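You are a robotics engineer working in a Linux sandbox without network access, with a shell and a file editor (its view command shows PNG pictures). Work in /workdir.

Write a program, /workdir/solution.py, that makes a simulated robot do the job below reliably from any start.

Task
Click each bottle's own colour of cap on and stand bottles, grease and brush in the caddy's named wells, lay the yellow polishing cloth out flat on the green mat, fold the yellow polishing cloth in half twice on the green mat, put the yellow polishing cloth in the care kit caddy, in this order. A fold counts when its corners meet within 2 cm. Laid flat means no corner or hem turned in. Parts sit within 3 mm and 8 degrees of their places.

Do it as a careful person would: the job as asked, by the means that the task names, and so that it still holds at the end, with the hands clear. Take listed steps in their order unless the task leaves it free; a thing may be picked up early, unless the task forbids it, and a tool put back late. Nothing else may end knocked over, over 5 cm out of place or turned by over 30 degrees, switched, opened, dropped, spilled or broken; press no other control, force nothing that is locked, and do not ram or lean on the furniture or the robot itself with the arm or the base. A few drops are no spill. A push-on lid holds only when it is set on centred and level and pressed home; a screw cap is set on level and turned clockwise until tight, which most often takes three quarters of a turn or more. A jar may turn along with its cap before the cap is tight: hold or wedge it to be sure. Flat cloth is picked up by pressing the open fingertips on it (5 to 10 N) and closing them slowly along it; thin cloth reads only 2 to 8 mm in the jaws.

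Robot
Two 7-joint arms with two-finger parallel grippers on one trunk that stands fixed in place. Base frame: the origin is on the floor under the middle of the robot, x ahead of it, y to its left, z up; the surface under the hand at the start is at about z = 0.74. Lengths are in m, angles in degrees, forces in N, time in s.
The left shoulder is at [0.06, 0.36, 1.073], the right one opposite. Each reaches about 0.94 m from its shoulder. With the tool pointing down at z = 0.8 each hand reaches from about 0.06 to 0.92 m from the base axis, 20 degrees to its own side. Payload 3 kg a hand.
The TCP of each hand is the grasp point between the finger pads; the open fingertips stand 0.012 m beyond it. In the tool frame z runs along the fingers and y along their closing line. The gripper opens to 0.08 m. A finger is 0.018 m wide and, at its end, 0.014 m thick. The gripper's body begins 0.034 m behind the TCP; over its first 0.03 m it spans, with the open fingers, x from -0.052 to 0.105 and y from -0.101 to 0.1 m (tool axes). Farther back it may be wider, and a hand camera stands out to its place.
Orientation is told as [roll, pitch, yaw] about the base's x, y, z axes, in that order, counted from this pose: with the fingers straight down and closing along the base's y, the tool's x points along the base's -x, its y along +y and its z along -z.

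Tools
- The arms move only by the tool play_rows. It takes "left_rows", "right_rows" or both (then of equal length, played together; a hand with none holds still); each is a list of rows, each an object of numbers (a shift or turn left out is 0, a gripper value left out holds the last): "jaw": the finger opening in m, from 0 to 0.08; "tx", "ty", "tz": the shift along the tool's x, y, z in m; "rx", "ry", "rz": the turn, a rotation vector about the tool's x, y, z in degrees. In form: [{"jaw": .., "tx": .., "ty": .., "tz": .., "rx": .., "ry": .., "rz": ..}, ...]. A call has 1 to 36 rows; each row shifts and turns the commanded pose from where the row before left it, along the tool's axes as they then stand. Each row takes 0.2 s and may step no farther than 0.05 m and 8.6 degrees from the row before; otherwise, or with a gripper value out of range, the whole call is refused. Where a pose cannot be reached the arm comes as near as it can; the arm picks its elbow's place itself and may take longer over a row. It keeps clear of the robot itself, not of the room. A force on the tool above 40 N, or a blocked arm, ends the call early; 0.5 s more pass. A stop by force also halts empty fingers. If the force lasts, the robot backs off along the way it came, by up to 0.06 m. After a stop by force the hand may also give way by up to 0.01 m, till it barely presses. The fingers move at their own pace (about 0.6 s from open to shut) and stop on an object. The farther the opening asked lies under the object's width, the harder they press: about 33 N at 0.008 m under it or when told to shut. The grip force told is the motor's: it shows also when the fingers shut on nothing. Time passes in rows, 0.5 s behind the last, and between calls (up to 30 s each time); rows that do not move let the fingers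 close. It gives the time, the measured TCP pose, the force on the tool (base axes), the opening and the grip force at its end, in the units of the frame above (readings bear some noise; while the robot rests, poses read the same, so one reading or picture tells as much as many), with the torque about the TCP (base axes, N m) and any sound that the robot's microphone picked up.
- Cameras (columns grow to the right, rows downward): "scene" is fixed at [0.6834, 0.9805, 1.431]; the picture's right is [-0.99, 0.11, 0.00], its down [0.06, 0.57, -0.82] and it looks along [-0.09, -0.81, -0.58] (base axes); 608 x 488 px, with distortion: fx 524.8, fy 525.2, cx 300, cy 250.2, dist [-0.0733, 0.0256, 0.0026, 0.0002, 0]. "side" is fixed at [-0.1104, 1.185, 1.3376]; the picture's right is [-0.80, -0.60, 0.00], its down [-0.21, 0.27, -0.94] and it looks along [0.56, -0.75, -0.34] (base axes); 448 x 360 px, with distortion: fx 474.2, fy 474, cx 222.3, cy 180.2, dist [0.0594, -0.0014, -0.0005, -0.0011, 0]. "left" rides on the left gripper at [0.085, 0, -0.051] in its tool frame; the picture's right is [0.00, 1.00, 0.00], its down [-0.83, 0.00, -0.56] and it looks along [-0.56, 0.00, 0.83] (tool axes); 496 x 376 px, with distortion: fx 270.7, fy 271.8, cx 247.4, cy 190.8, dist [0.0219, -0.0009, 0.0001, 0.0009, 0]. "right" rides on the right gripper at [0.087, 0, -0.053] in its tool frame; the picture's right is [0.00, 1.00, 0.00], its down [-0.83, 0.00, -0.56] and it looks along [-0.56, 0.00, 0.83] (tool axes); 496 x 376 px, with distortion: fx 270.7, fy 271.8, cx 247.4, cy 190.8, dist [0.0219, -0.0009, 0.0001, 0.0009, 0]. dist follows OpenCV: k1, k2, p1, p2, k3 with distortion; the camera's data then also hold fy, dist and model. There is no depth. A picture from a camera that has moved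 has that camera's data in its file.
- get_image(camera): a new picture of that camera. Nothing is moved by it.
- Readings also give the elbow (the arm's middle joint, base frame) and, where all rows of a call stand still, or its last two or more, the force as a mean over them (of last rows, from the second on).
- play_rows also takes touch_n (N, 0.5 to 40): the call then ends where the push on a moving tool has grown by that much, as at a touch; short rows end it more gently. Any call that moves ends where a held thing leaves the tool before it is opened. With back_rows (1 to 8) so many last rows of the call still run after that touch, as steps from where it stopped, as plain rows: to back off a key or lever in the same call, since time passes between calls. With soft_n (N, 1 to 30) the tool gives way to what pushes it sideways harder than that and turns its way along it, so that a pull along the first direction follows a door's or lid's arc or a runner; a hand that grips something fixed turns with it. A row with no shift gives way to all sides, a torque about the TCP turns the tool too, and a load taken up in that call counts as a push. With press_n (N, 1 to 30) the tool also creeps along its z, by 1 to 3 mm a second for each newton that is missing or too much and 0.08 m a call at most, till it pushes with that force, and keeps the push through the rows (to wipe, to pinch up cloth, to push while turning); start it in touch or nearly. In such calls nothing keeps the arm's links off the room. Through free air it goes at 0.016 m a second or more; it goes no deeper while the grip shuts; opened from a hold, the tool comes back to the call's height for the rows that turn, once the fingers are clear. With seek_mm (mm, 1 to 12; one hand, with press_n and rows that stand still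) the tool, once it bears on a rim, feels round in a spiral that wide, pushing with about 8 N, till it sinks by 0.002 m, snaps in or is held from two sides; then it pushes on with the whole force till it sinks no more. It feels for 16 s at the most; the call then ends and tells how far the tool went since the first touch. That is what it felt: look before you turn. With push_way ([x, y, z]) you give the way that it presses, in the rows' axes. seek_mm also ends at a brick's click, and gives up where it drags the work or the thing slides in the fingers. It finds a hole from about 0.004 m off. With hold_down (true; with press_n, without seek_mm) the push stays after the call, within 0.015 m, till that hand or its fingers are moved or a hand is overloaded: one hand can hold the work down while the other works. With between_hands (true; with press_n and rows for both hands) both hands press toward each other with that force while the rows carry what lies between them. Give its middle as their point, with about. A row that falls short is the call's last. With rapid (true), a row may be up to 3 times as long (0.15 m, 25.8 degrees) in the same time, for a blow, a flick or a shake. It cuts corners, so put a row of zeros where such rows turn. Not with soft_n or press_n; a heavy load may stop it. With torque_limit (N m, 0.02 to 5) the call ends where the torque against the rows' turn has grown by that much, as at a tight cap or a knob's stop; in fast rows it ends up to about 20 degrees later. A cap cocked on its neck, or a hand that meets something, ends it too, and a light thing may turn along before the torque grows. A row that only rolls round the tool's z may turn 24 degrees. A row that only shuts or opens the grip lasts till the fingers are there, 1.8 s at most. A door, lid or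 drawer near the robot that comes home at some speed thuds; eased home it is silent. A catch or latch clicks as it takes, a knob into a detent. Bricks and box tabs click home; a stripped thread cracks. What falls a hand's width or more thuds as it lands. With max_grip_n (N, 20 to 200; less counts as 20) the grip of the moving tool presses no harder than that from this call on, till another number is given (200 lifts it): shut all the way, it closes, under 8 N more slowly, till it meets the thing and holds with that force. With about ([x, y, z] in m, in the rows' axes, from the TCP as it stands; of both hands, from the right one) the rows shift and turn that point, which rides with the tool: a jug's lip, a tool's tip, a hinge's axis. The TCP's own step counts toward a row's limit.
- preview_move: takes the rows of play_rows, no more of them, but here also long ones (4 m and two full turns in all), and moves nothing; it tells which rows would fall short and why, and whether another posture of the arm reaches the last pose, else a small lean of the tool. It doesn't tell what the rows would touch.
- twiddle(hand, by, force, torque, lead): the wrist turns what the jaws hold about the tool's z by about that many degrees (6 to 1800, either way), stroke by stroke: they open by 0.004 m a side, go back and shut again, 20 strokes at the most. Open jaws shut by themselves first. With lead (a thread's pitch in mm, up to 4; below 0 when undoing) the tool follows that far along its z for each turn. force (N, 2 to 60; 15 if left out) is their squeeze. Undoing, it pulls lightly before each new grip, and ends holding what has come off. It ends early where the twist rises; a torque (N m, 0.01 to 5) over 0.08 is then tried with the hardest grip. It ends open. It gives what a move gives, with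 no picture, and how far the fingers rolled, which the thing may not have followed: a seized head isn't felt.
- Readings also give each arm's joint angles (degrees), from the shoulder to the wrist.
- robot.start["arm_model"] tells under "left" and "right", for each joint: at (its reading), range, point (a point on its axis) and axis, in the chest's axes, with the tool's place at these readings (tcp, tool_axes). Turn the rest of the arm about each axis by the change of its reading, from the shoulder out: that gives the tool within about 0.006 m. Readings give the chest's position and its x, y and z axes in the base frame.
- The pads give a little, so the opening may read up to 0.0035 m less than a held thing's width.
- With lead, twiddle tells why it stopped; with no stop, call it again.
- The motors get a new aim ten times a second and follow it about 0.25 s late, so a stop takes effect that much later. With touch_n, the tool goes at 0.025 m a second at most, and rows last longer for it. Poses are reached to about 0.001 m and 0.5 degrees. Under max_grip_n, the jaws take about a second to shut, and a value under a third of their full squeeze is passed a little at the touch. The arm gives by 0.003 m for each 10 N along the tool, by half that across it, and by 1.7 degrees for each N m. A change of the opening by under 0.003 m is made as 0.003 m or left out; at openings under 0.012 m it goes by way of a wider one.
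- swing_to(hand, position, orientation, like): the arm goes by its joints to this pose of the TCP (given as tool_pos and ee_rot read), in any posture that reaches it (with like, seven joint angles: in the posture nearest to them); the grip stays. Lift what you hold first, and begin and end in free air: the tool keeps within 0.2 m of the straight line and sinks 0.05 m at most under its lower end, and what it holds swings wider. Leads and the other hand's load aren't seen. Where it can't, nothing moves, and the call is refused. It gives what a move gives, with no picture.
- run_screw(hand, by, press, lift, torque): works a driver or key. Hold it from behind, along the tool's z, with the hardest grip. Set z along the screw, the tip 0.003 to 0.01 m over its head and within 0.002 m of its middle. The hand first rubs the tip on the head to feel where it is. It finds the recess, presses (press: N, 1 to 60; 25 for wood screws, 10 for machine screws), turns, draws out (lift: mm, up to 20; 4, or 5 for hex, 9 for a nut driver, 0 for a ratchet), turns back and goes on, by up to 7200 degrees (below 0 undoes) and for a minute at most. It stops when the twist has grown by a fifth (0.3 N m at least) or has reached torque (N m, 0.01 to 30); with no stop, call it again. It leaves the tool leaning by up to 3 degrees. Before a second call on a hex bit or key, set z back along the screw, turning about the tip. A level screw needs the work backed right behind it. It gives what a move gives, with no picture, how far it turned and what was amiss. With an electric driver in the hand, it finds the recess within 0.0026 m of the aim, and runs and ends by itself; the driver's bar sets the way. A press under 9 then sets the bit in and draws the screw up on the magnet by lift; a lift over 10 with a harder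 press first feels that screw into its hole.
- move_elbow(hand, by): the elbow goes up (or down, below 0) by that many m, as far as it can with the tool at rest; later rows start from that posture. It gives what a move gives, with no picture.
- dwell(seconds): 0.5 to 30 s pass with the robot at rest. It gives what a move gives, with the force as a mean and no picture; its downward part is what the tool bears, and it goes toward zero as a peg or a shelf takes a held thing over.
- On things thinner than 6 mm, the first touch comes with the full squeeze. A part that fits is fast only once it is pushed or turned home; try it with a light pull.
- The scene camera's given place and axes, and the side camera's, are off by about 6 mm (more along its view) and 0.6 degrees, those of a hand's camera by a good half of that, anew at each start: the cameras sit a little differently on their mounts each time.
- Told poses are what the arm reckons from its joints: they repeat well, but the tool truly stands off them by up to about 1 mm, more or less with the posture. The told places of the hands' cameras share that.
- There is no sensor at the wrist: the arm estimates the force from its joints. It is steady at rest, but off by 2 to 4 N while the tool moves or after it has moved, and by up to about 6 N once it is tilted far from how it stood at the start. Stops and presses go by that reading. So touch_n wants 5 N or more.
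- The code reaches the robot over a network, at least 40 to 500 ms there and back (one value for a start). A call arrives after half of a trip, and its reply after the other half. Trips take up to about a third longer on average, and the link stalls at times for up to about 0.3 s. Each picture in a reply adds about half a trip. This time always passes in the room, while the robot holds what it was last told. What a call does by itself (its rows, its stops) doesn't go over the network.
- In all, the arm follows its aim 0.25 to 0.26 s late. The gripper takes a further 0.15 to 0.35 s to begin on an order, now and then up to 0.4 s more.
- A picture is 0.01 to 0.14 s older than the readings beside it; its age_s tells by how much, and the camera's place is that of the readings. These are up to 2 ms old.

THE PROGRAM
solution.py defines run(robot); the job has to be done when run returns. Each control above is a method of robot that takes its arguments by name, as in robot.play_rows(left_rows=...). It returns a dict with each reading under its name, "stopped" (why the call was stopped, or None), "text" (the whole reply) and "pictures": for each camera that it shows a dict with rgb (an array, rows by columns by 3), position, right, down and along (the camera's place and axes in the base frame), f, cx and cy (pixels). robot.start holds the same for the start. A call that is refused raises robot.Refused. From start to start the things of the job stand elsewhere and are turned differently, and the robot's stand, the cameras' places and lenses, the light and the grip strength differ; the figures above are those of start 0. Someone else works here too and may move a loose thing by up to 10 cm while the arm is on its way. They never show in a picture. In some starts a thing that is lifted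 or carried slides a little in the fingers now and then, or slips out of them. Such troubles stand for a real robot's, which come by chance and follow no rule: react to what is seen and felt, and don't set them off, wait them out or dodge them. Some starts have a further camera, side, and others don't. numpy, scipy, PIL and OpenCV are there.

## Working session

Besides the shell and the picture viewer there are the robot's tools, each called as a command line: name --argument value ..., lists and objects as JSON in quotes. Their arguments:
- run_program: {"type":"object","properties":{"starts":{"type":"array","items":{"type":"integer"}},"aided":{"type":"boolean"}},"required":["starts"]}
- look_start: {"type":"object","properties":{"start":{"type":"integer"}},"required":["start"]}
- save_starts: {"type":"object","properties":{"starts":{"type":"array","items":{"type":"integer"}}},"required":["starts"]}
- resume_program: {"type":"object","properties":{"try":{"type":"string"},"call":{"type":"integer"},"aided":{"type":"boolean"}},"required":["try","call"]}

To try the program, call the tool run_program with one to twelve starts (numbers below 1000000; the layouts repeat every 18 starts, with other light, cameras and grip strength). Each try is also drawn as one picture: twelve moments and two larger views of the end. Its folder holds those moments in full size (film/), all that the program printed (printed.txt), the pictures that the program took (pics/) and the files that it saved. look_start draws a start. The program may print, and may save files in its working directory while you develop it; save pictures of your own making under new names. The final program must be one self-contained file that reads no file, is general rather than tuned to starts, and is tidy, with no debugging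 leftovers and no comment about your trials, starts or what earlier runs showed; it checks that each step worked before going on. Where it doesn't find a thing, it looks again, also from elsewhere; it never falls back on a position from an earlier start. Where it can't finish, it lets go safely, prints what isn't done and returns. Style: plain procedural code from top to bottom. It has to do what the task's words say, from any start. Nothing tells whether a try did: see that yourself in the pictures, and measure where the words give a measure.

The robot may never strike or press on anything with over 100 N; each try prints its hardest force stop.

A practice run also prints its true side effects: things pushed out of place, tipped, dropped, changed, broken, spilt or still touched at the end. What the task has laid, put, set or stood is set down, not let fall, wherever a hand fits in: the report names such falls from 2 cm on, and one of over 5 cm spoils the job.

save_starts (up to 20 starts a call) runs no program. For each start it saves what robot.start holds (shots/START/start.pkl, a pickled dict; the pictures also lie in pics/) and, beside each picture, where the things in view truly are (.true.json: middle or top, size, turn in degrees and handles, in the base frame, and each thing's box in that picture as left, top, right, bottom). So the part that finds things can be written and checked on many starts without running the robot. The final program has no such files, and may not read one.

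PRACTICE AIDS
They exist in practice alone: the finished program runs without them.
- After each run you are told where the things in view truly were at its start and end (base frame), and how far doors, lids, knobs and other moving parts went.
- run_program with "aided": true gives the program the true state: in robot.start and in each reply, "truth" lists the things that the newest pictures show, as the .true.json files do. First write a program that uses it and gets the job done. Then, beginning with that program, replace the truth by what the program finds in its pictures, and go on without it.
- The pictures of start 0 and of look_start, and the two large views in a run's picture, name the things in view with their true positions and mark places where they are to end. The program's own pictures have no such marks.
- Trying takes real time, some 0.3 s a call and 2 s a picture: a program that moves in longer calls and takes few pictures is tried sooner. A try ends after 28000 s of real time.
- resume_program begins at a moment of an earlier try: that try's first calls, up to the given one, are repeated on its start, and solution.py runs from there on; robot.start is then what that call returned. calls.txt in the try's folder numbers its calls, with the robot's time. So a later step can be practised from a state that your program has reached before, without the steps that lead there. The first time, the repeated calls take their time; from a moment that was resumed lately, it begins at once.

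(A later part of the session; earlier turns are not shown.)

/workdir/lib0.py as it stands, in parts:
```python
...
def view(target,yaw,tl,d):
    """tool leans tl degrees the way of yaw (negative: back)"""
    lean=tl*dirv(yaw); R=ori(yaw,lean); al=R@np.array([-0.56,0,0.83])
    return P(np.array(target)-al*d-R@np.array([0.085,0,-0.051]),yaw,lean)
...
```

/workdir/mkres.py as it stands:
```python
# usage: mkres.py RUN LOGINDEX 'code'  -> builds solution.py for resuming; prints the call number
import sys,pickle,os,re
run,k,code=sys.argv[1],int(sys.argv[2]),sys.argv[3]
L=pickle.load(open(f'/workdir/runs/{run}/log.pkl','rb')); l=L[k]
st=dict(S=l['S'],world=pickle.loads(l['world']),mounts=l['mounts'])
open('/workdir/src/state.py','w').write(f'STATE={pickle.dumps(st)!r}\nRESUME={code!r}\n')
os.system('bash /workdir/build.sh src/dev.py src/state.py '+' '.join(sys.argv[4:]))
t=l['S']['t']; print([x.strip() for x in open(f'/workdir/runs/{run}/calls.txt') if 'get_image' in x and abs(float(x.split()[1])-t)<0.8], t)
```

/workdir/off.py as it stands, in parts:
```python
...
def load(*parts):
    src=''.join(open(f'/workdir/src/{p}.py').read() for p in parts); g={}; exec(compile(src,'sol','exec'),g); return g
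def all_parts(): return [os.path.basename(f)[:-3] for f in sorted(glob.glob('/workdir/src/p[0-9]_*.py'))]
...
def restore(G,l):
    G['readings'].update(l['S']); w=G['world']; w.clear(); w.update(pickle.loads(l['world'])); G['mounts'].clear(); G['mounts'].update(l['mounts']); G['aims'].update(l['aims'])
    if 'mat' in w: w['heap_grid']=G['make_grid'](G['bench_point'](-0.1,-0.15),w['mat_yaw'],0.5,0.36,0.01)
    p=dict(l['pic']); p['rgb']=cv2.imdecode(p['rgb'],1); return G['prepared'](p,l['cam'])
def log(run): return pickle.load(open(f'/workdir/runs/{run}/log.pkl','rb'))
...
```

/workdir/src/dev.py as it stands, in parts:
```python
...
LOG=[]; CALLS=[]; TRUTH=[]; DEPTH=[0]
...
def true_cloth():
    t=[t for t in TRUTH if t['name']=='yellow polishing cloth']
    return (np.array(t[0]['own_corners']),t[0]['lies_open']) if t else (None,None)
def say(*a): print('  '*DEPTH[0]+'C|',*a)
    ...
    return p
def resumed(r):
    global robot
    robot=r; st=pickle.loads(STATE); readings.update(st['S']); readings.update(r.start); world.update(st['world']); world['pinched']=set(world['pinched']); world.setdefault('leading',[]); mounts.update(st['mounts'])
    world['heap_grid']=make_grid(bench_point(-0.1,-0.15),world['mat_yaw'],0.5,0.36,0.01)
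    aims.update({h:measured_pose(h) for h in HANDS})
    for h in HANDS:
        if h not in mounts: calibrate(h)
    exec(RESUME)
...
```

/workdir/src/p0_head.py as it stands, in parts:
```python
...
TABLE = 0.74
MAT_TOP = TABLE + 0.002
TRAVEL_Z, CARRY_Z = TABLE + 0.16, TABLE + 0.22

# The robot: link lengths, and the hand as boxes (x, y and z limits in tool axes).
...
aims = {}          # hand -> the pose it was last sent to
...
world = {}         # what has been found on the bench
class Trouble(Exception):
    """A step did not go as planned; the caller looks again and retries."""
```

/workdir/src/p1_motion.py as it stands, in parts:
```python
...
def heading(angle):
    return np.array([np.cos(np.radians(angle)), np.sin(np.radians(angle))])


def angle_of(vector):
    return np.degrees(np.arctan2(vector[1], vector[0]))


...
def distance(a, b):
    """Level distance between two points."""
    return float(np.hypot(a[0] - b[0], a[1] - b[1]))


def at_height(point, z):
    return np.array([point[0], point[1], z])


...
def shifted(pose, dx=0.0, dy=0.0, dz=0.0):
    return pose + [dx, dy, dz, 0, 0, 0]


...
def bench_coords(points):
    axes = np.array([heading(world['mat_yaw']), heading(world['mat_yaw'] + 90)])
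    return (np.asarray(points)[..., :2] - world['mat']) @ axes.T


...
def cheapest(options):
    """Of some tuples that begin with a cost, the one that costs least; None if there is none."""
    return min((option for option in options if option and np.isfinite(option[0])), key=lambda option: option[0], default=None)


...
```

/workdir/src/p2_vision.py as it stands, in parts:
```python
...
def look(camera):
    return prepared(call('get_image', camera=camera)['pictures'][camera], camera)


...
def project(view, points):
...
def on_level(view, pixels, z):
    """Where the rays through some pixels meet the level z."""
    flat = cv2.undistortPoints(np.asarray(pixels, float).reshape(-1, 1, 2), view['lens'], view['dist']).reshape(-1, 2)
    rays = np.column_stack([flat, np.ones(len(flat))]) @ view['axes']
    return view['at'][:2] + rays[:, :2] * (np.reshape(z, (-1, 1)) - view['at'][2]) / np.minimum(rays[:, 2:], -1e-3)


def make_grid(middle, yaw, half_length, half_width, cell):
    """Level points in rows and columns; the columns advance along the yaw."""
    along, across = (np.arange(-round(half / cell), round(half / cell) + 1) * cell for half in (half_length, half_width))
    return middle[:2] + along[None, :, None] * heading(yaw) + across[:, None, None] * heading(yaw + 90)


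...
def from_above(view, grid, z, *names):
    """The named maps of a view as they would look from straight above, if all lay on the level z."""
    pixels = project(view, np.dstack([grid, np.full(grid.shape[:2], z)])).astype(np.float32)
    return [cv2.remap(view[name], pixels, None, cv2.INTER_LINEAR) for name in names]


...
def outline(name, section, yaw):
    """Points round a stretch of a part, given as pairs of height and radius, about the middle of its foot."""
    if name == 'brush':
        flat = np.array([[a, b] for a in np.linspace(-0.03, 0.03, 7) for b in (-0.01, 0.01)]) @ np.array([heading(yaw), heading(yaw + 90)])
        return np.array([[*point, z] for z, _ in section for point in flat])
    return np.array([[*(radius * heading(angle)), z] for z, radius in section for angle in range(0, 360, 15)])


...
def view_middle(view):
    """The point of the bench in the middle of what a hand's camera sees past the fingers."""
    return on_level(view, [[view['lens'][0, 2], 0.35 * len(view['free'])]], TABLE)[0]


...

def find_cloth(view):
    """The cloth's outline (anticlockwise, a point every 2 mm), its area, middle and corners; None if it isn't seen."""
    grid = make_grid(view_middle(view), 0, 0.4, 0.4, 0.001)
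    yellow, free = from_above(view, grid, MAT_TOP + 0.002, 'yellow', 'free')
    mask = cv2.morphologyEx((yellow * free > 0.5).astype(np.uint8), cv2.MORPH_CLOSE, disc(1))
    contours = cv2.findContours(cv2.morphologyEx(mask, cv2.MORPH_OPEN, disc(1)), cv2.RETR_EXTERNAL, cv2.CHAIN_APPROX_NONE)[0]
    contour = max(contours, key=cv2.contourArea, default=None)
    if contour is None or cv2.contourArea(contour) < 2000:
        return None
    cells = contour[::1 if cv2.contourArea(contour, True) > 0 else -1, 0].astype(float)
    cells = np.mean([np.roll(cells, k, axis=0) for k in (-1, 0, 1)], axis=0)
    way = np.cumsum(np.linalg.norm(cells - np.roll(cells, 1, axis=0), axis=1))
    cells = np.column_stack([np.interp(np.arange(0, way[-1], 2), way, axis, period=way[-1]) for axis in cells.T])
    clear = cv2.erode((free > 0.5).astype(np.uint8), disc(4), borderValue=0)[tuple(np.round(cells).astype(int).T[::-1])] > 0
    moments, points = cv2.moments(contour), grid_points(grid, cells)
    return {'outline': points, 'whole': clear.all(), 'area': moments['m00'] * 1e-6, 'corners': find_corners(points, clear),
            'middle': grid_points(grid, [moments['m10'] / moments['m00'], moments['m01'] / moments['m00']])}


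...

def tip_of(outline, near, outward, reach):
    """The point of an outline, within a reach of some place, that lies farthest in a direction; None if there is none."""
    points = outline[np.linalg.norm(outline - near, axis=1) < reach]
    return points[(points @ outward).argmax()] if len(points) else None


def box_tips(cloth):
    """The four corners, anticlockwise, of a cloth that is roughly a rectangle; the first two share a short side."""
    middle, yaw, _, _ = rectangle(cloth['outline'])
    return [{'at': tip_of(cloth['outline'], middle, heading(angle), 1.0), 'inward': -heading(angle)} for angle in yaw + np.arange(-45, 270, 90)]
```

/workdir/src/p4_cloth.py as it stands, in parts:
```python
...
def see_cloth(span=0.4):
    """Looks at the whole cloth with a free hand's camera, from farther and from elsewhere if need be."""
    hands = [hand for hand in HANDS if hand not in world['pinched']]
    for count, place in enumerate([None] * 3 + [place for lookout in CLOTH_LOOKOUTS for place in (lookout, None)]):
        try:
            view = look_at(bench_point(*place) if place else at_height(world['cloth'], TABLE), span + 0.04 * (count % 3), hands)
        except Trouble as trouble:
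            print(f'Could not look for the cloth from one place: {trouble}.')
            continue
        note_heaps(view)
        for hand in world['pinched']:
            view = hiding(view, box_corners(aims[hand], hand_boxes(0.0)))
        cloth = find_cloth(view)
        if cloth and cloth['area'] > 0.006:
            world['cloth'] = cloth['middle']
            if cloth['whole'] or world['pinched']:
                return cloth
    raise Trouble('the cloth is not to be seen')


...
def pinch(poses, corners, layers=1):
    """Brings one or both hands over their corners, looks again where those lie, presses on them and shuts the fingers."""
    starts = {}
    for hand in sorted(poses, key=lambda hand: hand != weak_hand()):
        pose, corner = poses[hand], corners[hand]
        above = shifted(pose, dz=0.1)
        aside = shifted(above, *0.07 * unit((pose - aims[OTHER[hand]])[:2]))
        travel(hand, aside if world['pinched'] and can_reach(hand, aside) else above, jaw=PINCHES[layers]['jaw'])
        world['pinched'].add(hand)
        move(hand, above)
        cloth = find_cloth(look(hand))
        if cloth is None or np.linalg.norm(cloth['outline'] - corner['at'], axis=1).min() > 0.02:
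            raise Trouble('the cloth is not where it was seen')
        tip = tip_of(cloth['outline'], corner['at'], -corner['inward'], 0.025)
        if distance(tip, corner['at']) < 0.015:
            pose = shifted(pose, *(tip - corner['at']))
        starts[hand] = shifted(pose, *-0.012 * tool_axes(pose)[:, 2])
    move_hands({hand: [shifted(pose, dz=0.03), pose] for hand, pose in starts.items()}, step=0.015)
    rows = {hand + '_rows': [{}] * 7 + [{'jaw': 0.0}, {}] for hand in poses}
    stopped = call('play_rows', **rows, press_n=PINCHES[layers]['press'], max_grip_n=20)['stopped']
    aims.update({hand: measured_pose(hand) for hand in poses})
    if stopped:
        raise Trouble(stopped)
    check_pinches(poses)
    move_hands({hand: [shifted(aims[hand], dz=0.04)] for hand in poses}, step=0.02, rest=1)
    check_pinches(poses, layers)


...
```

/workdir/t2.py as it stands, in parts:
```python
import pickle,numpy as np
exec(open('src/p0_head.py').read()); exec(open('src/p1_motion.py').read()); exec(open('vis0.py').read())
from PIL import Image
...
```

```bash
cd /workdir && cat src/p3_parts.py; cat t23.py; cat off.py
```

```text
# ---------------------------------------------------------------- looking about

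def viewpoint(hand, target, span, yaws=range(-90, 91, 30), tilts=(-20, -10, 0, 10, 20, 30)):
    """The cost and the pose of a hand whose camera looks at a point from a span away; None if there is none."""
    options = []
    for turn, tilt in itertools.product(yaws, tilts):
        axes = tool_axes(tilted(target, bearing(hand, target) + turn, tilt))
        pose = tilted(target - axes @ (span * SIGHT_LINE + CAMERA_AT), bearing(hand, target) + turn, tilt)
        if can_reach(hand, pose) and distance(pose, shoulder(hand)) > 0.25 and room_gap(pose) > 0.03 and unhindered(hand, pose):
            options.append(((tilt - tilts[0]) / 20 + abs(turn) / 60 + 2 * distance(pose, shoulder(hand)), pose))
    return cheapest(options)


def look_at(target, span, hands=HANDS, **choices):
    """Takes a picture of a point with the hand that does it most easily."""
    options = [(option, hand) for hand in hands for option in [viewpoint(hand, target, span, **choices)] if option]
    if not options:
        raise Trouble('no camera can be brought over that place')
    (_, pose), hand = min(options, key=lambda option: option[0][0])
    travel(hand, pose, CARRY_Z if hand in world['held'] else TRAVEL_Z, jaw=None if hand in world['held'] else 0.08)
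    return look(hand)


def note_heaps(view):
    """Keeps a height map of the crumpled fabric on the bench."""
    free, *colours = from_above(view, world['heap_grid'], TABLE + 0.02, 'free', *world['heaps'])
    seen = (free > 0.5) & (np.linalg.norm(world['heap_grid'] - view['at'][:2], axis=2) < 1.2 * (view['at'][2] - TABLE))
    for heights, colour in zip(world['heaps'].values(), colours):
        mask = cv2.morphologyEx((colour > 0.5).astype(np.uint8), cv2.MORPH_CLOSE, disc(2))
        mask = cv2.morphologyEx(mask, cv2.MORPH_OPEN, disc(1))
        heights[seen] = np.minimum(0.012 * cv2.distanceTransform(mask, cv2.DIST_L2, 3), 0.065)[seen]


def note_things(view, wanted=None):
    """Takes in where a view shows the caddy and the loose parts. Gives the names of those seen."""
    seen = set()
    if view['camera'] in world['held']:
        view = hiding(view, skin(*held_part(view['camera'])), 8)
    found = find_caddy(view, view_middle(view), min(view['at'][2] - TABLE, 0.33))
    if found:
        world['caddy'] = found[0]
        world['parts'].update({name: well_place(name) for name in world['stowed']})
        seen.add('caddy')
    for name in PARTS:
        gone = name in world['stowed'] or name in [held[0] for held in world['held'].values()]
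        if not gone and not world['capped'].get(name.removesuffix(' cap') if name.endswith(' cap') else None):
            fit = find_part(view, name)
            if fit and (fit[0] > 0.7 or name == wanted or name not in world['parts']):
                world['parts'][name] = fit[1:]
                seen.add(name)
        if name in world['parts'] and (name in seen or name in world['stowed']):
            view = hiding(view, skin(name, *world['parts'][name]))
    return seen


def search(*names):
    """Looks over the bench, from more and more places, till the named things have all been seen."""
    missing = set(names)
    hands = [hand for hand in HANDS if hand in world['held']] or HANDS
    for count, (u, v, span) in enumerate(LOOKOUTS):
        try:
            view = look_at(bench_point(u, v), span, hands)
        except Trouble as trouble:
            print(f'Could not look at the bench from one place: {trouble}.')
            continue
        note_heaps(view)
        missing -= note_things(view)
        if not missing and (count or len(names) == 1):
            return
    raise Trouble('could not find the ' + ' or the '.join(sorted(missing)))


def calibrate(hand):
    """Learns how a hand's camera sits on its mount by looking at the caddy's labels from several sides."""
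    sightings = []
    for turn, span in ((0, 0.27), (-70, 0.2), (-150, 0.24), (70, 0.2)):
        target = at_height(caddy_points(world['caddy'], (0.0, -0.035)), CADDY_TOP)
        turns = [(turn + slack) * (1 if hand == 'left' else -1) for slack in (0, 20, -20)]
        if viewpoint(hand, target, span, turns, (0, 10)):
            view = look_at(target, span, [hand], yaws=turns, tilts=(0, 10))
            found = find_caddy(view, target)
            if found:
                world['caddy'] = found[0]
                sightings.append((view, found[1]))
    mount, error = fit_mount(sightings, world['caddy']) if len(sightings) > 2 else (None, np.inf)
    if error > 0.7:
        raise Trouble('the views of the caddy do not agree')
    mounts[hand] = mount


def clutter(*but):
    """Points on everything that stands on the bench, but for the named parts and heaps."""
    local = make_grid(np.zeros(2), 0, *CADDY_SIZE / 2, 0.009).reshape(-1, 2)
    local = local[np.abs(local - TRAY).max(axis=1) > 0.083]
    points = [np.column_stack([caddy_points(world['caddy'], local), np.full(len(local), CADDY_TOP)])]
    points += [skin(name, *place) for name, place in world['parts'].items() if name not in but]
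    points += [np.dstack([world['heap_grid'], TABLE + heights])[heights > 0]
               for colour, heights in world['heaps'].items() if colour not in but]
    return np.concatenate(points)


# ---------------------------------------------------------------- handling the parts

def well_place(name):
    return at_height(caddy_points(world['caddy'], WELLS[name]), CADDY_FLOOR), world['caddy'][2] + 90


def seat_place(bottle):
    return world['parts'][bottle][0] + [0, 0, PARTS[bottle]['seat']], 0.0


def grip_height(name):
    """How far above its foot a part is gripped: a capped bottle by its cap, an open one under its shoulder."""
    if 'seat' in PARTS[name] and not world['capped'].get(name):
        return part_height(name) - 0.028
    return 0.0345 if name in ('brush', 'grease') else part_height(name) - 0.003


def grip_width(name):
    return 2 * (CAP_RADIUS if world['capped'].get(name) else PARTS[name]['sections'][0][1][0][1])


def pose_for(hand, name, place, slack, tilts=(0,), but=()):
    """The cost and the pose of a hand that holds a part at a place, with some slack in its jaws; or None."""
    foot, yaw = place
    yaws = (yaw, yaw + 180) if name == 'brush' else world['mat_yaw'] + np.arange(0, 360, 10)
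    heights = [world['held'][hand][1]] if hand in world['held'] else grip_height(name) + np.array([0.0, 0.0045])
    points, own = clutter(name, *but), skin(name, foot, yaw)
    return cheapest((cost + rank, pose) for rank, height in enumerate(heights)
                    for cost, pose in poses_at(hand, foot + [0, 0, height], yaws, grip_width(name) + slack, points, tilts, own))


def held_part(hand):
    """The name, foot and yaw of the part in a hand."""
    name, height = world['held'][hand][:2]
    return name, measured(hand)[0] - [0, 0, height], aims[hand][3]


def hover(hand, pose):
    travel(hand, make_pose(at_height(pose, CARRY_Z if hand in world['held'] else TRAVEL_Z - 0.02), pose[3], pose[4:]),
           CARRY_Z if hand in world['held'] else TRAVEL_Z, jaw=None if hand in world['held'] else 0.06)


def aim_at(hand, wanted, plan):
    """Hovers over a planned pose and looks again, till the plan stands. Gives the pose and the last view."""
    for _ in range(4):
        option = plan()
        if option is None:
            raise Trouble(f'the {hand} hand has no way to the {wanted}')
        hover(hand, option[1])
        view = look(hand)
        note_heaps(hiding(view, skin(*held_part(hand)), 8) if hand in world['held'] else view)
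        check_hold(hand)
        if wanted not in note_things(view, wanted):
            search(wanted)
            continue
        option = plan()
        if option and distance(option[1], aims[hand]) < 0.02 and abs(option[1][3] - aims[hand][3]) < 25:
            return option[1], view
    raise Trouble(f'the {wanted} is not where it was seen')


def check_hold(hand):
    if hand in world['held'] and abs(width(hand) - world['held'][hand][2]) > 0.004:
        raise Trouble(f"the {world['held'][hand][0]} has slipped")


def come_over(hand, pose, clear):
    move(hand, make_pose(at_height(pose, aims[hand][2]), pose[3], pose[4:]), shifted(pose, dz=clear), step=0.025)


def lower(hand, pose, clear, beyond, force=5):
    """Goes down to some way above a pose, then on past it till something is touched. Gives how far above it that was."""
    come_over(hand, pose, clear)
    move(hand, shifted(pose, dz=-beyond), step=0.004, touch_n=force)
    return measured(hand)[0][2] - pose[2]


def pick(hand, name, tilts=(0,)):
    pose, _ = aim_at(hand, name, lambda: pose_for(hand, name, world['parts'][name], 0.016, tilts))
    foot = world['parts'][name][0]
    set_jaws([hand], grip_width(name) + 0.016)
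    if lower(hand, pose, part_height(name) - grip_height(name) + TIP + 0.006, 0.0, 7) > 0.003:
        raise Trouble(f'the fingers met something over the {name}')
    set_jaws([hand], 0.0, max_grip_n=40)
    if abs(width(hand) - grip_width(name)) > 0.004:
        raise Trouble(f'the {name} is not in the fingers')
    world['held'][hand] = name, measured(hand)[0][2] - foot[2], width(hand), pose[4:] @ heading(pose[3])
    del world['parts'][name]
    move(hand, shifted(pose, dz=0.03), step=0.015)
    check_hold(hand)


def let_go(hand):
    """Opens the fingers a little and draws the hand straight up."""
    name, foot, yaw = held_part(hand)
    set_jaws([hand], min(width(hand) + 0.012, 0.08))
    del world['held'][hand]
    world['parts'][name] = foot, yaw
    move(hand, shifted(aims[hand], dz=0.03), lifted(hand, shifted(aims[hand], dz=0.03), TRAVEL_Z), step=0.025)


def free_spot(hand, name, tilt, for_hands):
    """A pose in which to set a part down with room round it, where the given hands can take it again."""
    spots = make_grid(bench_point(-0.18, -0.09), world['mat_yaw'], 0.2, 0.18, 0.02).reshape(-1, 2)
    points = clutter(name)
    room = np.array([np.linalg.norm(points[:, :2] - spot, axis=1).min() for spot in spots])
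    far = np.array([max(distance(spot, shoulder(other)) for other in for_hands) for spot in spots])
    for spot in spots[np.argsort(3 * np.maximum(far - 0.76, 0) + 0.05 * far - np.minimum(room, 0.09))]:
        level = all(floor_at(spot + 0.025 * heading(angle)) == floor_at(spot) != CADDY_FLOOR for angle in range(0, 360, 45))
        option = level and pose_for(hand, name, (at_height(spot, floor_at(spot)), bearing(hand, spot)), 0.016, (tilt,))
        if option:
            return option[1]
    raise Trouble(f'there is no room for the {name}')


def set_down(hand, for_hands):
    name, _, _, tilt = world['held'][hand]
    pose = free_spot(hand, name, tilt, for_hands)
    hover(hand, pose)
    check_hold(hand)
    lower(hand, pose, 0.02, 0.008)
    let_go(hand)


def hand_for(name, place, but=()):
    """The hand that can take a part to a place. Moves it, or a bottle in its way, if neither can as things stand."""
    for _ in range(4):
        takes = {hand: pose_for(hand, name, world['parts'][name], 0.016) for hand in HANDS}
        puts = {hand: pose_for(hand, name, place(), 0.012, but=but) for hand in HANDS}
        costs = {hand: takes[hand][0] + puts[hand][0] for hand in HANDS if takes[hand] and puts[hand]}
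        if costs:
            return min(costs, key=costs.get)
        foot = world['parts'][name][0]
        near = [bottle for bottle in BOTTLES if bottle != name and bottle not in world['stowed']
                and distance(world['parts'][bottle][0], foot) < 0.1]
        if but and any(takes.values()):
            shift(but[0], [hand for hand in HANDS if takes[hand]][:1])
        elif near and not any(takes.values()):
            shift(min(near, key=lambda bottle: distance(world['parts'][bottle][0], foot)), ['left'])
        else:
            shift(name, [hand for hand in HANDS if puts[hand]][:1] or HANDS)
    raise Trouble(f'no hand can take the {name} to its place')


def shift(name, for_hands):
    """Moves a part to a free spot within easy reach of the given hands."""
    tilts = (0, 10, -10, 20, -20, -30)
    takes = {hand: pose_for(hand, name, world['parts'][name], 0.016, tilts) for hand in HANDS}
    costs = {hand: takes[hand][0] + 2 * (hand not in for_hands) for hand in HANDS if takes[hand]}
    if not costs:
        raise Trouble(f'no hand can get at the {name}')
    hand = min(costs, key=costs.get)
    pick(hand, name, tilts)
    set_down(hand, for_hands)


def click_cap(bottle):
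    cap = bottle + ' cap'
    hand = hand_for(cap, lambda: seat_place(bottle), [bottle])
    pick(hand, cap)
    pose, _ = aim_at(hand, bottle, lambda: pose_for(hand, cap, seat_place(bottle), 0.012, but=[bottle]))
    above = lower(hand, pose, 0.025, 0.004)
    if above > 0.006:
        raise Trouble(f'the {cap} stopped on the nozzle')
    if 'snap' not in readings['text']:
        move(hand, shifted(pose, dz=-0.01), step=0.002, touch_n=18)
    if 'snap' not in readings['text']:
        raise Trouble(f'the {cap} did not click')
    let_go(hand)
    world['capped'][bottle] = True
    del world['parts'][cap]


def into_well(hand, name):
    """Lowers the held part into its well, feeling for it if the part meets the rim. Tells whether it is in."""
    depth = CADDY_TOP - CADDY_FLOOR
    pose, _ = aim_at(hand, 'caddy', lambda: pose_for(hand, name, well_place(name), 0.012))
    come_over(hand, pose, depth + (0.05 if name in ('brush', 'grease') else 0.02))
    note_things(look(hand))
    check_hold(hand)
    foot, yaw = well_place(name)
    pose = make_pose(at_height(foot, pose[2]), pose[3] + (name == 'brush') * wrap(yaw - pose[3], 180))
    come_over(hand, pose, depth + 0.008)
    if move(hand, shifted(pose, dz=depth - 0.005), step=0.0015, touch_n=5):
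        call('play_rows', **{hand + '_rows': [{}] * 3}, press_n=7, seek_mm=4)
        aims[hand] = measured_pose(hand)
    move(hand, make_pose(at_height(aims[hand], pose[2] - 0.004), pose[3]), step=0.004, touch_n=6)
    return measured(hand)[0][2] < pose[2] + 0.006


def stand_in_well(name):
    hand = hand_for(name, lambda: well_place(name))
    pick(hand, name)
    if not any(into_well(hand, name) for _ in range(3)):
        raise Trouble(f'the {name} does not go into its well')
    let_go(hand)
    world['stowed'].add(name)
    view = look(hand)
    note_things(view)
    score, foot, _ = fit_part(view, name, *well_place(name))
    if score < 0.45 or distance(foot, well_place(name)[0]) > 0.004:
        world['stowed'].remove(name)
        raise Trouble(f'the {name} does not stand in its well')


def recover():
    """After a mishap: sets down what is held, and brings the empty hands up."""
    aims.update({hand: measured_pose(hand) for hand in HANDS})
    put_cloth_down()
    for hand in HANDS:
        if hand in world['held']:
            set_jaws([hand], 0.0)
        if hand in world['held'] and width(hand) > 0.008:
            world['held'][hand] = (*world['held'][hand][:2], width(hand), world['held'][hand][3])
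            set_down(hand, [hand])
        world['held'].pop(hand, None)
        if aims[hand][2] < TRAVEL_Z - 0.03:
            set_jaws([hand], min(width(hand) + 0.015, 0.08))
            move(hand, lifted(hand, aims[hand], TRAVEL_Z), step=0.02)
from off import *
import sys
G=load(*all_parts()); globals().update(G)
L=log(sys.argv[1]); idx=[int(a) for a in sys.argv[2].split(',')] if ',' in sys.argv[2] else range(*map(int,sys.argv[2].split(':')))
ims=[];tags=[]
for k in idx:
    if k>=len(L): break
    l=L[k]; v=restore(G,l); im=np.clip(v['rgb'],0,255).astype(np.uint8).copy()
    t=[t for t in (l['truth'] or []) if t['name']=='yellow polishing cloth']
    if t and 'own_corners' in t[0]:
        for j,c in enumerate(t[0]['own_corners']):
            p=project(v,np.array(c)); cv2.circle(im,tuple(int(x) for x in p),4,(255,0,0),1); cv2.putText(im,str(j),(int(p[0])+4,int(p[1])),0,0.45,(0,0,255),1)
    if l['cam']=='scene': im=cv2.resize(im[60:436,60:556],(496,376))
    ims.append(im); tags.append(f"{k} {l['cam']} {l['by'][-2] if l['by'][-1] in('look_at',) else l['by'][-1]}")
sheet(ims,int(sys.argv[3]) if len(sys.argv)>3 else 4,scale=float(sys.argv[4]) if len(sys.argv)>4 else 0.8,tags=tags)
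import pickle,json,glob,numpy as np,cv2,time,os
def load(*parts):
    src=''.join(open(f'/workdir/src/{p}.py').read() for p in parts); g={}; exec(compile(src,'sol','exec'),g); return g
def all_parts(): return [os.path.basename(f)[:-3] for f in sorted(glob.glob('/workdir/src/p[0-9]_*.py'))]
def start_truth(s):
    T={}
    for f in glob.glob(f'/workdir/shots/{s}/pics/*.true.json'):
        d=json.load(open(f)); d=d['things'] if 'things' in d else list(d.values())[0]
        for t in d: T[(t['name'],tuple(t.get('centre',t.get('top'))))]=t
    return list(T.values())
def restore(G,l):
    G['readings'].update(l['S']); w=G['world']; w.clear(); w.update(pickle.loads(l['world'])); G['mounts'].clear(); G['mounts'].update(l['mounts']); G['aims'].update(l['aims'])
    if 'mat' in w: w['heap_grid']=G['make_grid'](G['bench_point'](-0.1,-0.15),w['mat_yaw'],0.5,0.36,0.01)
    p=dict(l['pic']); p['rgb']=cv2.imdecode(p['rgb'],1); return G['prepared'](p,l['cam'])
def log(run): return pickle.load(open(f'/workdir/runs/{run}/log.pkl','rb'))
def sheet(ims,cols,out='/workdir/v/a.png',scale=1.0,tags=None):
    ims=[np.clip(i,0,255).astype(np.uint8) for i in ims]; ims=[np.dstack([i]*3) if i.ndim==2 else i.copy() for i in ims]
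    ims=[cv2.resize(i,None,fx=scale,fy=scale,interpolation=cv2.INTER_AREA) for i in ims]
    h=max(i.shape[0] for i in ims); w=max(i.shape[1] for i in ims); W=np.zeros((h*((len(ims)+cols-1)//cols),w*cols,3),np.uint8)
    for k,i in enumerate(ims):
        if tags: cv2.putText(i,str(tags[k]),(3,13),0,0.45,(255,0,255),1,cv2.LINE_AA)
        W[h*(k//cols):h*(k//cols)+i.shape[0],w*(k%cols):w*(k%cols)+i.shape[1]]=i
    cv2.imwrite(out,W[...,::-1])
```

```bash
cd /workdir && grep -v '^ *!' runs/033_start1/out.txt | cut -c1-260 | head -40; python3 - <<'E'
from off import *
G=load(*all_parts()); globals().update(G)
L=log('033_start1'); print(len(L),[(k,l['cam'],l['by'][-2:]) for k,l in enumerate(L)][-4:])
for k in (len(L)-3,len(L)-2):
    v=restore(G,L[k]); c=find_cloth(v)
    print(k,'cam',bench_coords(v['at']).round(3),v['at'][2].round(3),'aim',{h:(bench_coords(aims[h]).round(3),aims[h][2:].round(2)) for h in HANDS})
    print([bench_coords(t['at']).round(3) for t in box_tips(c)],c['whole'])
    t=[t for t in L[k]['truth'] if t['name']=='yellow polishing cloth'][0]
    print(np.c_[bench_coords(np.array(t['own_corners'])),np.array(t['own_corners'])[:,2]-MAT_TOP].round(3).tolist(), t.get('top'), t.get('size'))
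E
python3 t23.py 033_start1 6:12 3 0.9
```

```text
C| fold
  C| see #0 t769 open 0.95 area 1.00 box 0.282x0.274 gaps [245, 366, 263, 272, 376, 270] corners q0.82:2@5 q0.55:1@7 q0.54:0@14 q0.61:3@2
  C| pinch #3 l w2.0 c1@6 r w2.0 c2@10
  C| taut 0.252 -> 0.267 base [-0.053 -0.006] way -260 line -170 L[180.   0.] R[180.   6.] #4 l w2.0 c1@7 r w2.0 c2@10
  C| lower left 0.08 #5 seen [-0.013 -0.145] true [[-0.006, -0.14, 0.011]]
  C| lower right 0.08 #6 seen [-0.013  0.114] true [[-0.005, 0.123, 0.014]]
  C| lower left 0.04 #7 seen [-0.01  -0.147] true [[-0.007, -0.139, 0.011]]
  C| lower right 0.04 #8 seen [-0.012  0.11 ] true [[-0.006, 0.124, 0.014]]
C| turn_strip
  C| see #9 t828 open 0.50 area 0.54 box 0.292x0.143 gaps [20, 263, 271, 275, 283, 9] corners q0.39:3@7 q0.13:0@4 q0.03:1@7 q0.40:- q0.41:-
C| fold
  C| see #10 t847 open 0.50 area 0.54 box 0.294x0.141 gaps [20, 262, 269, 274, 281, 8] corners q0.32:- q0.28:3@8 q0.07:0@6 q0.02:1@7 q0.62:-
  C| pinch #12 r w43.8 c1@157
Traceback (most recent call last):
  File "solution.py", line 1695, in run
    try: (resumed if STATE else _run)(r)
         ~~~~~~~~~~~~~~~~~~~~~~~~~~~~^^^
  File "solution.py", line 1690, in resumed
    exec(RESUME)
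    ~~~~^^^^^^^^
  File "<string>", line 1, in <module>
  File "solution.py", line 1647, in g
    try: return f(*a,**k)
                ~^^^^^^^^
  File "solution.py", line 1465, in fold
    pinch(*best[1:], layers)
    ~~~~~^^^^^^^^^^^^^^^^^^^
  File "solution.py", line 1673, in pinch
    try: return _pinch(*a,**k)
                ~~~~~~^^^^^^^^
  File "solution.py", line 1198, in pinch
    raise Trouble('the cloth is not where it was seen')
<run_path>.Trouble: the cloth is not where it was seen
{'right': array([ 1.1982646 , -0.75065407, -2.80459652, -0.35052866, -0.18890562,
       -0.02610292]), 'left': array([-0.92077149, -0.45032097,  1.36324931, -0.17164588, -0.14608484,
        0.16809985])}
13 [(9, 'left', ['see_cloth', 'look_at']), (10, 'left', ['see_cloth', 'look_at']), (11, 'right', ['pinch', 'pinch']), (12, 'scene', ['pinch', 'held'])]
10 cam [-0.167  0.039] 1.139 aim {'left': (array([-0.128, -0.01 ]), array([  1.06,  -7.66, -19.82,   2.66])), 'right': (array([-0.716, -0.332]), array([1.1, 0. , 0. , 0. ]))}
[array([-0.074,  0.142]), array([-0.212,  0.153]), array([-0.217, -0.133]), array([-0.091, -0.132])] True
[[-0.074, 0.141, 0.011], [-0.09, 0.154, 0.008], [-0.088, -0.12, 0.015], [-0.091, -0.127, 0.012]] None None
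11 cam [-0.306  0.144] 0.872 aim {'left': (array([-0.096,  0.446]), array([ 1.1, 45. ,  0. ,  0. ])), 'right': (array([-0.203,  0.135]), array([ 0.86, 40.1 , 18.36, 15.46]))}
[array([-0.058,  0.14 ]), array([-0.174,  0.152]), array([-0.177, -0.039]), array([-0.065, -0.139])] False
[[-0.074, 0.141, 0.011], [-0.09, 0.154, 0.008], [-0.088, -0.12, 0.015], [-0.091, -0.127, 0.012]] None None
```

View /workdir/v/a.png

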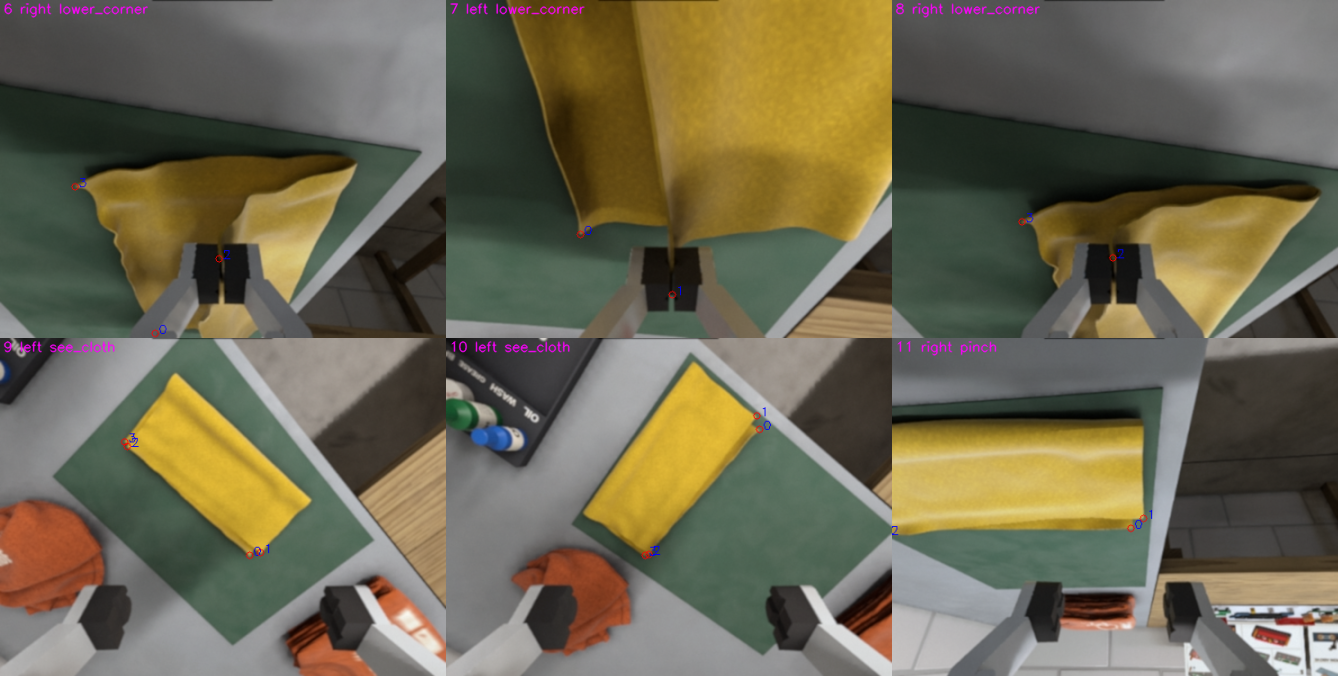

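```bash
cd /workdir && python3 - <<'E'
import re
p='src/p2_vision.py'; s=open(p).read()
s=s.replace('''def find_cloth(view):
    """The cloth's outline (anticlockwise, a point every 2 mm), its area, middle and corners; None if it isn't seen."""
    grid = make_grid(view_middle(view), 0, 0.4, 0.4, 0.001)
    yellow, free = from_above(view, grid, MAT_TOP + 0.002, 'yellow', 'free')''','''def find_cloth(view, level=CLOTH_LEVEL):
    """The cloth's outline (anticlockwise, a point every 2 mm), its area, middle and corners; None if it isn't seen."""
    grid = make_grid(view_middle(view), 0, 0.4, 0.4, 0.001)
    yellow, free = from_above(view, grid, level, 'yellow', 'free')''')
s=s.replace('''def tip_of(outline, near, outward, reach):
    """The point of an outline, within a reach of some place, that lies farthest in a direction; None if there is none."""
    points = outline[np.linalg.norm(outline - near, axis=1) < reach]
    return points[(points @ outward).argmax()] if len(points) else None
''','''def tip_of(outline, near, outward, reach, pull=0.0):
    """The point of an outline, within a reach of some place, that lies farthest in a direction; None if there is none.

    With some pull, the point of a straight stretch is the one abreast of the place.
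    """
    points = outline[np.linalg.norm(outline - near, axis=1) < reach]
    return points[(points @ outward - pull * np.abs((points - near) @ [-outward[1], outward[0]])).argmax()] if len(points) else None


def corner_again(view, corner, eye):
    """Where a corner lies that was first seen from an eye. It may stand up from the mat, so it is sought along that first ray."""
    cloth, foot, options = find_cloth(view), at_height(corner['at'], CLOTH_LEVEL), []
    for rise in np.arange(0.0, 0.04, 0.002) if cloth else ():
        place = on_level(view, project(view, foot + rise * (eye - foot) / (eye - foot)[2]), CLOTH_LEVEL)[0]
        tip = tip_of(cloth['outline'], place, -corner['inward'], 0.015, 0.4)
        if tip is not None:
            options.append((distance(tip, place) + 0.15 * rise, on_level(view, project(view, at_height(tip, CLOTH_LEVEL)), CLOTH_LEVEL + rise)[0]))
    if not options:
        raise Trouble('the cloth is not where it was seen')
    return cheapest(options)[1]
''')
open(p,'w').write(s)
p='src/p0_head.py'; s=open(p).read()
s=s.replace("MAT_TOP = TABLE + 0.002\n","MAT_TOP = TABLE + 0.002\nCLOTH_LEVEL = MAT_TOP + 0.003\n")
open(p,'w').write(s)
p='src/p4_cloth.py'; s=open(p).read()
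s=s.replace('''        cloth = find_cloth(look(hand))
        if cloth is None or np.linalg.norm(cloth['outline'] - corner['at'], axis=1).min() > 0.02:
            raise Trouble('the cloth is not where it was seen')
        tip = tip_of(cloth['outline'], corner['at'], -corner['inward'], 0.025)
        if distance(tip, corner['at']) < 0.015:
            pose = shifted(pose, *(tip - corner['at']))
''','''        pose = shifted(pose, *(corner_again(look(hand), corner, world['eye']) - corner['at']))
''')
s=s.replace("            world['cloth'] = cloth['middle']\n","            world['cloth'], world['eye'] = cloth['middle'], view['at']\n")
s=s.replace("    cloth = find_cloth(look(hand))\n    lying","    cloth = find_cloth(look(hand), MAT_TOP + 0.009)\n    lying")
open(p,'w').write(s)
p='src/dev.py'; s=open(p).read()
s=s.replace("def resumed(r):","""_again=corner_again
def corner_again(view,corner,eye):
    p=_again(view,corner,eye); C,_=true_cloth(); ax=np.array([corner['inward'],heading(angle_of(corner['inward'])+90)])
    if C is not None: say('again',view['camera'],'#%d'%(len(LOG)-1),'moved',(1000*ax@(p-corner['at'])).round(),'true',[(1000*np.r_[ax@(c[:2]-p),c[2]-MAT_TOP]).round().tolist() for c in C if distance(c,p)<0.03])
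    return p
def resumed(r):""")
open(p,'w').write(s)
E
python3 - <<'E'
import os; os.chdir('/workdir')
from off import *
G=load(*all_parts()); globals().update(G)
L=log('033_start1')
for a,bs in ((0,(1,2)),(10,(11,))):
    v=restore(G,L[a]); c=find_cloth(v); eye=v['at']
    for b in bs:
        w=restore(G,L[b]); cam=L[b]['cam']
        t=min(box_tips(c),key=lambda t:distance(t['at'],aims[cam]))
        p=corner_again(w,t,eye)
        C=np.array([t for t in L[b]['truth'] if t['name']=='yellow polishing cloth'][0]['own_corners'])
        k=np.linalg.norm(C[:,:2]-p,axis=1).argmin()
        print(a,b,bench_coords(t['at']).round(4),bench_coords(p).round(4),bench_coords(C[k]).round(4),(C[:,2]-MAT_TOP).round(4))
E
python3 mkres.py 021_start1 11 "world['cloth']=bench_point(-0.07,0.0)[:2]; fold(1); turn_strip(); fold(2); stow_cloth(); see_cloth(0.3)"
```

```text
0 1 [-0.2009 -0.1368] [-0.2004 -0.1346] [-0.1988 -0.1358] [0.001 0.008 0.008 0.001]
0 2 [ 0.0748 -0.1398] [ 0.0715 -0.1366] [ 0.0734 -0.1365] [0.001 0.008 0.008 0.001]
10 11 [-0.2103  0.1545] [-0.2052  0.1487] [-0.0899  0.1541] [0.011 0.008 0.015 0.012]
['341 767.0 s get_image', '342 767.4 s get_image'] 766.8
```

resume_program --try "021_start1" --call 342 --aided true

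```text
start 1: the program ran to its end; ended at 944 s after 80 calls; force stops 0; side effects: none; picture: runs/034_start1/film.png
truly, at the start (base frame, m): oil bottle middle [0.608, 0.11, 0.784], turned -133.0 degrees; wash bottle middle [0.654, 0.0, 0.789], turned 94.0 degrees; grease tub middle [0.544, 0.149, 0.759], turned -122.0 degrees; chain brush middle [0.477, 0.229, 0.758], turned -60.0 degrees; bottle cap middle [0.408, 0.288, 0.75], turned -146.0 degrees; bottle cap middle [0.438, 0.323, 0.75], turned 42.0 degrees; yellow polishing cloth middle [0.632, -0.114, 0.755], its own corners [[0.617, -0.138, 0.741], [0.556, -0.068, 0.741], [0.617, -0.172, 0.759], [0.7, -0.228, 0.741]], 28% lying open; green mat top [0.709, 0.38, 0.742], turned 135.0 degrees; care kit caddy top [0.377, 0.121, 0.744], turned -135.0 degrees; care kit caddy middle [0.408, 0.09, 0.751], turned -135.0 degrees; orange t-shirt middle [0.799, 0.089, 0.762], its own corners (two of the hem, then the upper outer ends) [[0.818, 0.141, 0.743], [0.8, 0.082, 0.742], [0.732, 0.11, 0.741], [0.911, 0.039, 0.741]], the middle of its top edge [0.792, 0.032, 0.742], 22% lying open
truly, at the end (base frame, m): oil bottle middle [0.525, 0.071, 0.788], turned -135.0 degrees; wash bottle middle [0.493, 0.039, 0.793], turned 104.0 degrees; grease tub middle [0.46, 0.007, 0.763], turned -92.0 degrees; chain brush middle [0.429, -0.026, 0.762], turned -135.0 degrees; bottle cap middle [0.525, 0.071, 0.826], turned -169.0 degrees; bottle cap middle [0.493, 0.039, 0.836], turned 12.0 degrees; yellow polishing cloth middle [0.35, 0.13, 0.757], its own corners [[0.448, 0.101, 0.751], [0.435, 0.123, 0.745], [0.438, 0.156, 0.745], [0.287, 0.133, 0.747]], 25% lying open; green mat top [0.709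, 0.38, 0.742], turned 135.0 degrees; care kit caddy top [0.377, 0.121, 0.744], turned -135.0 degrees; care kit caddy middle [0.408, 0.09, 0.751], turned -135.0 degrees; orange t-shirt middle [0.799, 0.089, 0.762], its own corners (two of the hem, then the upper outer ends) [[0.818, 0.141, 0.743], [0.8, 0.082, 0.742], [0.732, 0.11, 0.741], [0.911, 0.039, 0.741]], the middle of its top edge [0.792, 0.032, 0.742], 22% lying open
```

```bash
cd /workdir && grep -v '^ *!' runs/034_start1/out.txt | cut -c1-260 | grep 'C|'; python3 t23.py 034_start1 10:26 4 0.7
```

```text
C| fold
  C| see #1 t770 open 0.95 area 1.00 box 0.282x0.274 gaps [245, 366, 263, 272, 376, 270] corners q0.85:2@5 q0.58:1@6 q0.59:0@14 q0.53:3@2
  C| again right #2 moved [3. 2.] true [[0.0, -1.0, 8.0]]
  C| again left #3 moved [4. 0.] true [[-1.0, -2.0, 8.0]]
  C| pinch #4 l w2.0 c1@7 r w2.0 c2@7
  C| taut 0.252 -> 0.268 base [-0.053 -0.005] way -260 line -170 L[180.   0.] R[180.   6.] #5 l w2.0 c1@7 r w2.0 c2@6
  C| lower left 0.08 #6 seen [-0.006 -0.143] true [[-0.003, -0.144, 0.011]]
  C| lower right 0.08 #7 seen [-0.007  0.118] true [[-0.006, 0.119, 0.015]]
  C| lower left 0.04 #8 seen [-0.005 -0.143] true [[-0.005, -0.143, 0.011]]
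  C| lower right 0.04 #9 seen [-0.007  0.115] true [[-0.006, 0.119, 0.015]]
C| turn_strip
  C| see #10 t829 open 0.50 area 0.54 box 0.290x0.141 gaps [12, 269, 271, 272, 274, 7] corners q0.81:3@4 q0.69:0@4 q0.35:- q0.40:-
C| fold
  C| see #11 t847 open 0.49 area 0.53 box 0.291x0.139 gaps [11, 267, 269, 271, 274, 8] corners q0.31:- q0.69:3@6 q0.71:0@1 q0.50:-
  C| again right #12 moved [4. 3.] true []
  C| again left #13 moved [ 3. -1.] true [[4.0, -2.0, 17.0], [-1.0, -3.0, 11.0]]
  C| pinch #14 l w9.3 c2@5 r w3.2 c3@87
  C| taut 0.107 -> 0.119 base [-0.144 -0.12 ] way -270 line -180 L[ 0. 18.] R[180.  18.] #15 l w9.3 c2@5 r w3.2 c3@105
  C| lower left 0.08 #16 seen [ 0.006 -0.035] true [[-0.002, -0.024, 0.001]]
  C| lower right 0.08 #17 seen [0.011 0.081] true []
  C| lower left 0.04 #18 seen [ 0.003 -0.039] true [[-0.003, -0.024, 0.001]]
  C| lower right 0.04 #19 seen [0.01  0.083] true []
C| stow_cloth
  C| see #21 t910 open 0.28 area 0.29 box 0.175x0.146 gaps [51, 67, 168, 18, 157, 164] corners q0.48:0@6 q0.32:2@4 q0.35:- q0.61:-
  C| again left #22 moved [ 2. -1.] true []
  C| pinch #23 l w6.4 c3@49
C| see #24 t943 open 0.25 area 0.27 box 0.158x0.157 gaps [26, 56, 164, 33, 148, 153] corners q0.71:0@5 q0.60:2@9 q0.31:- q0.74:-
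```

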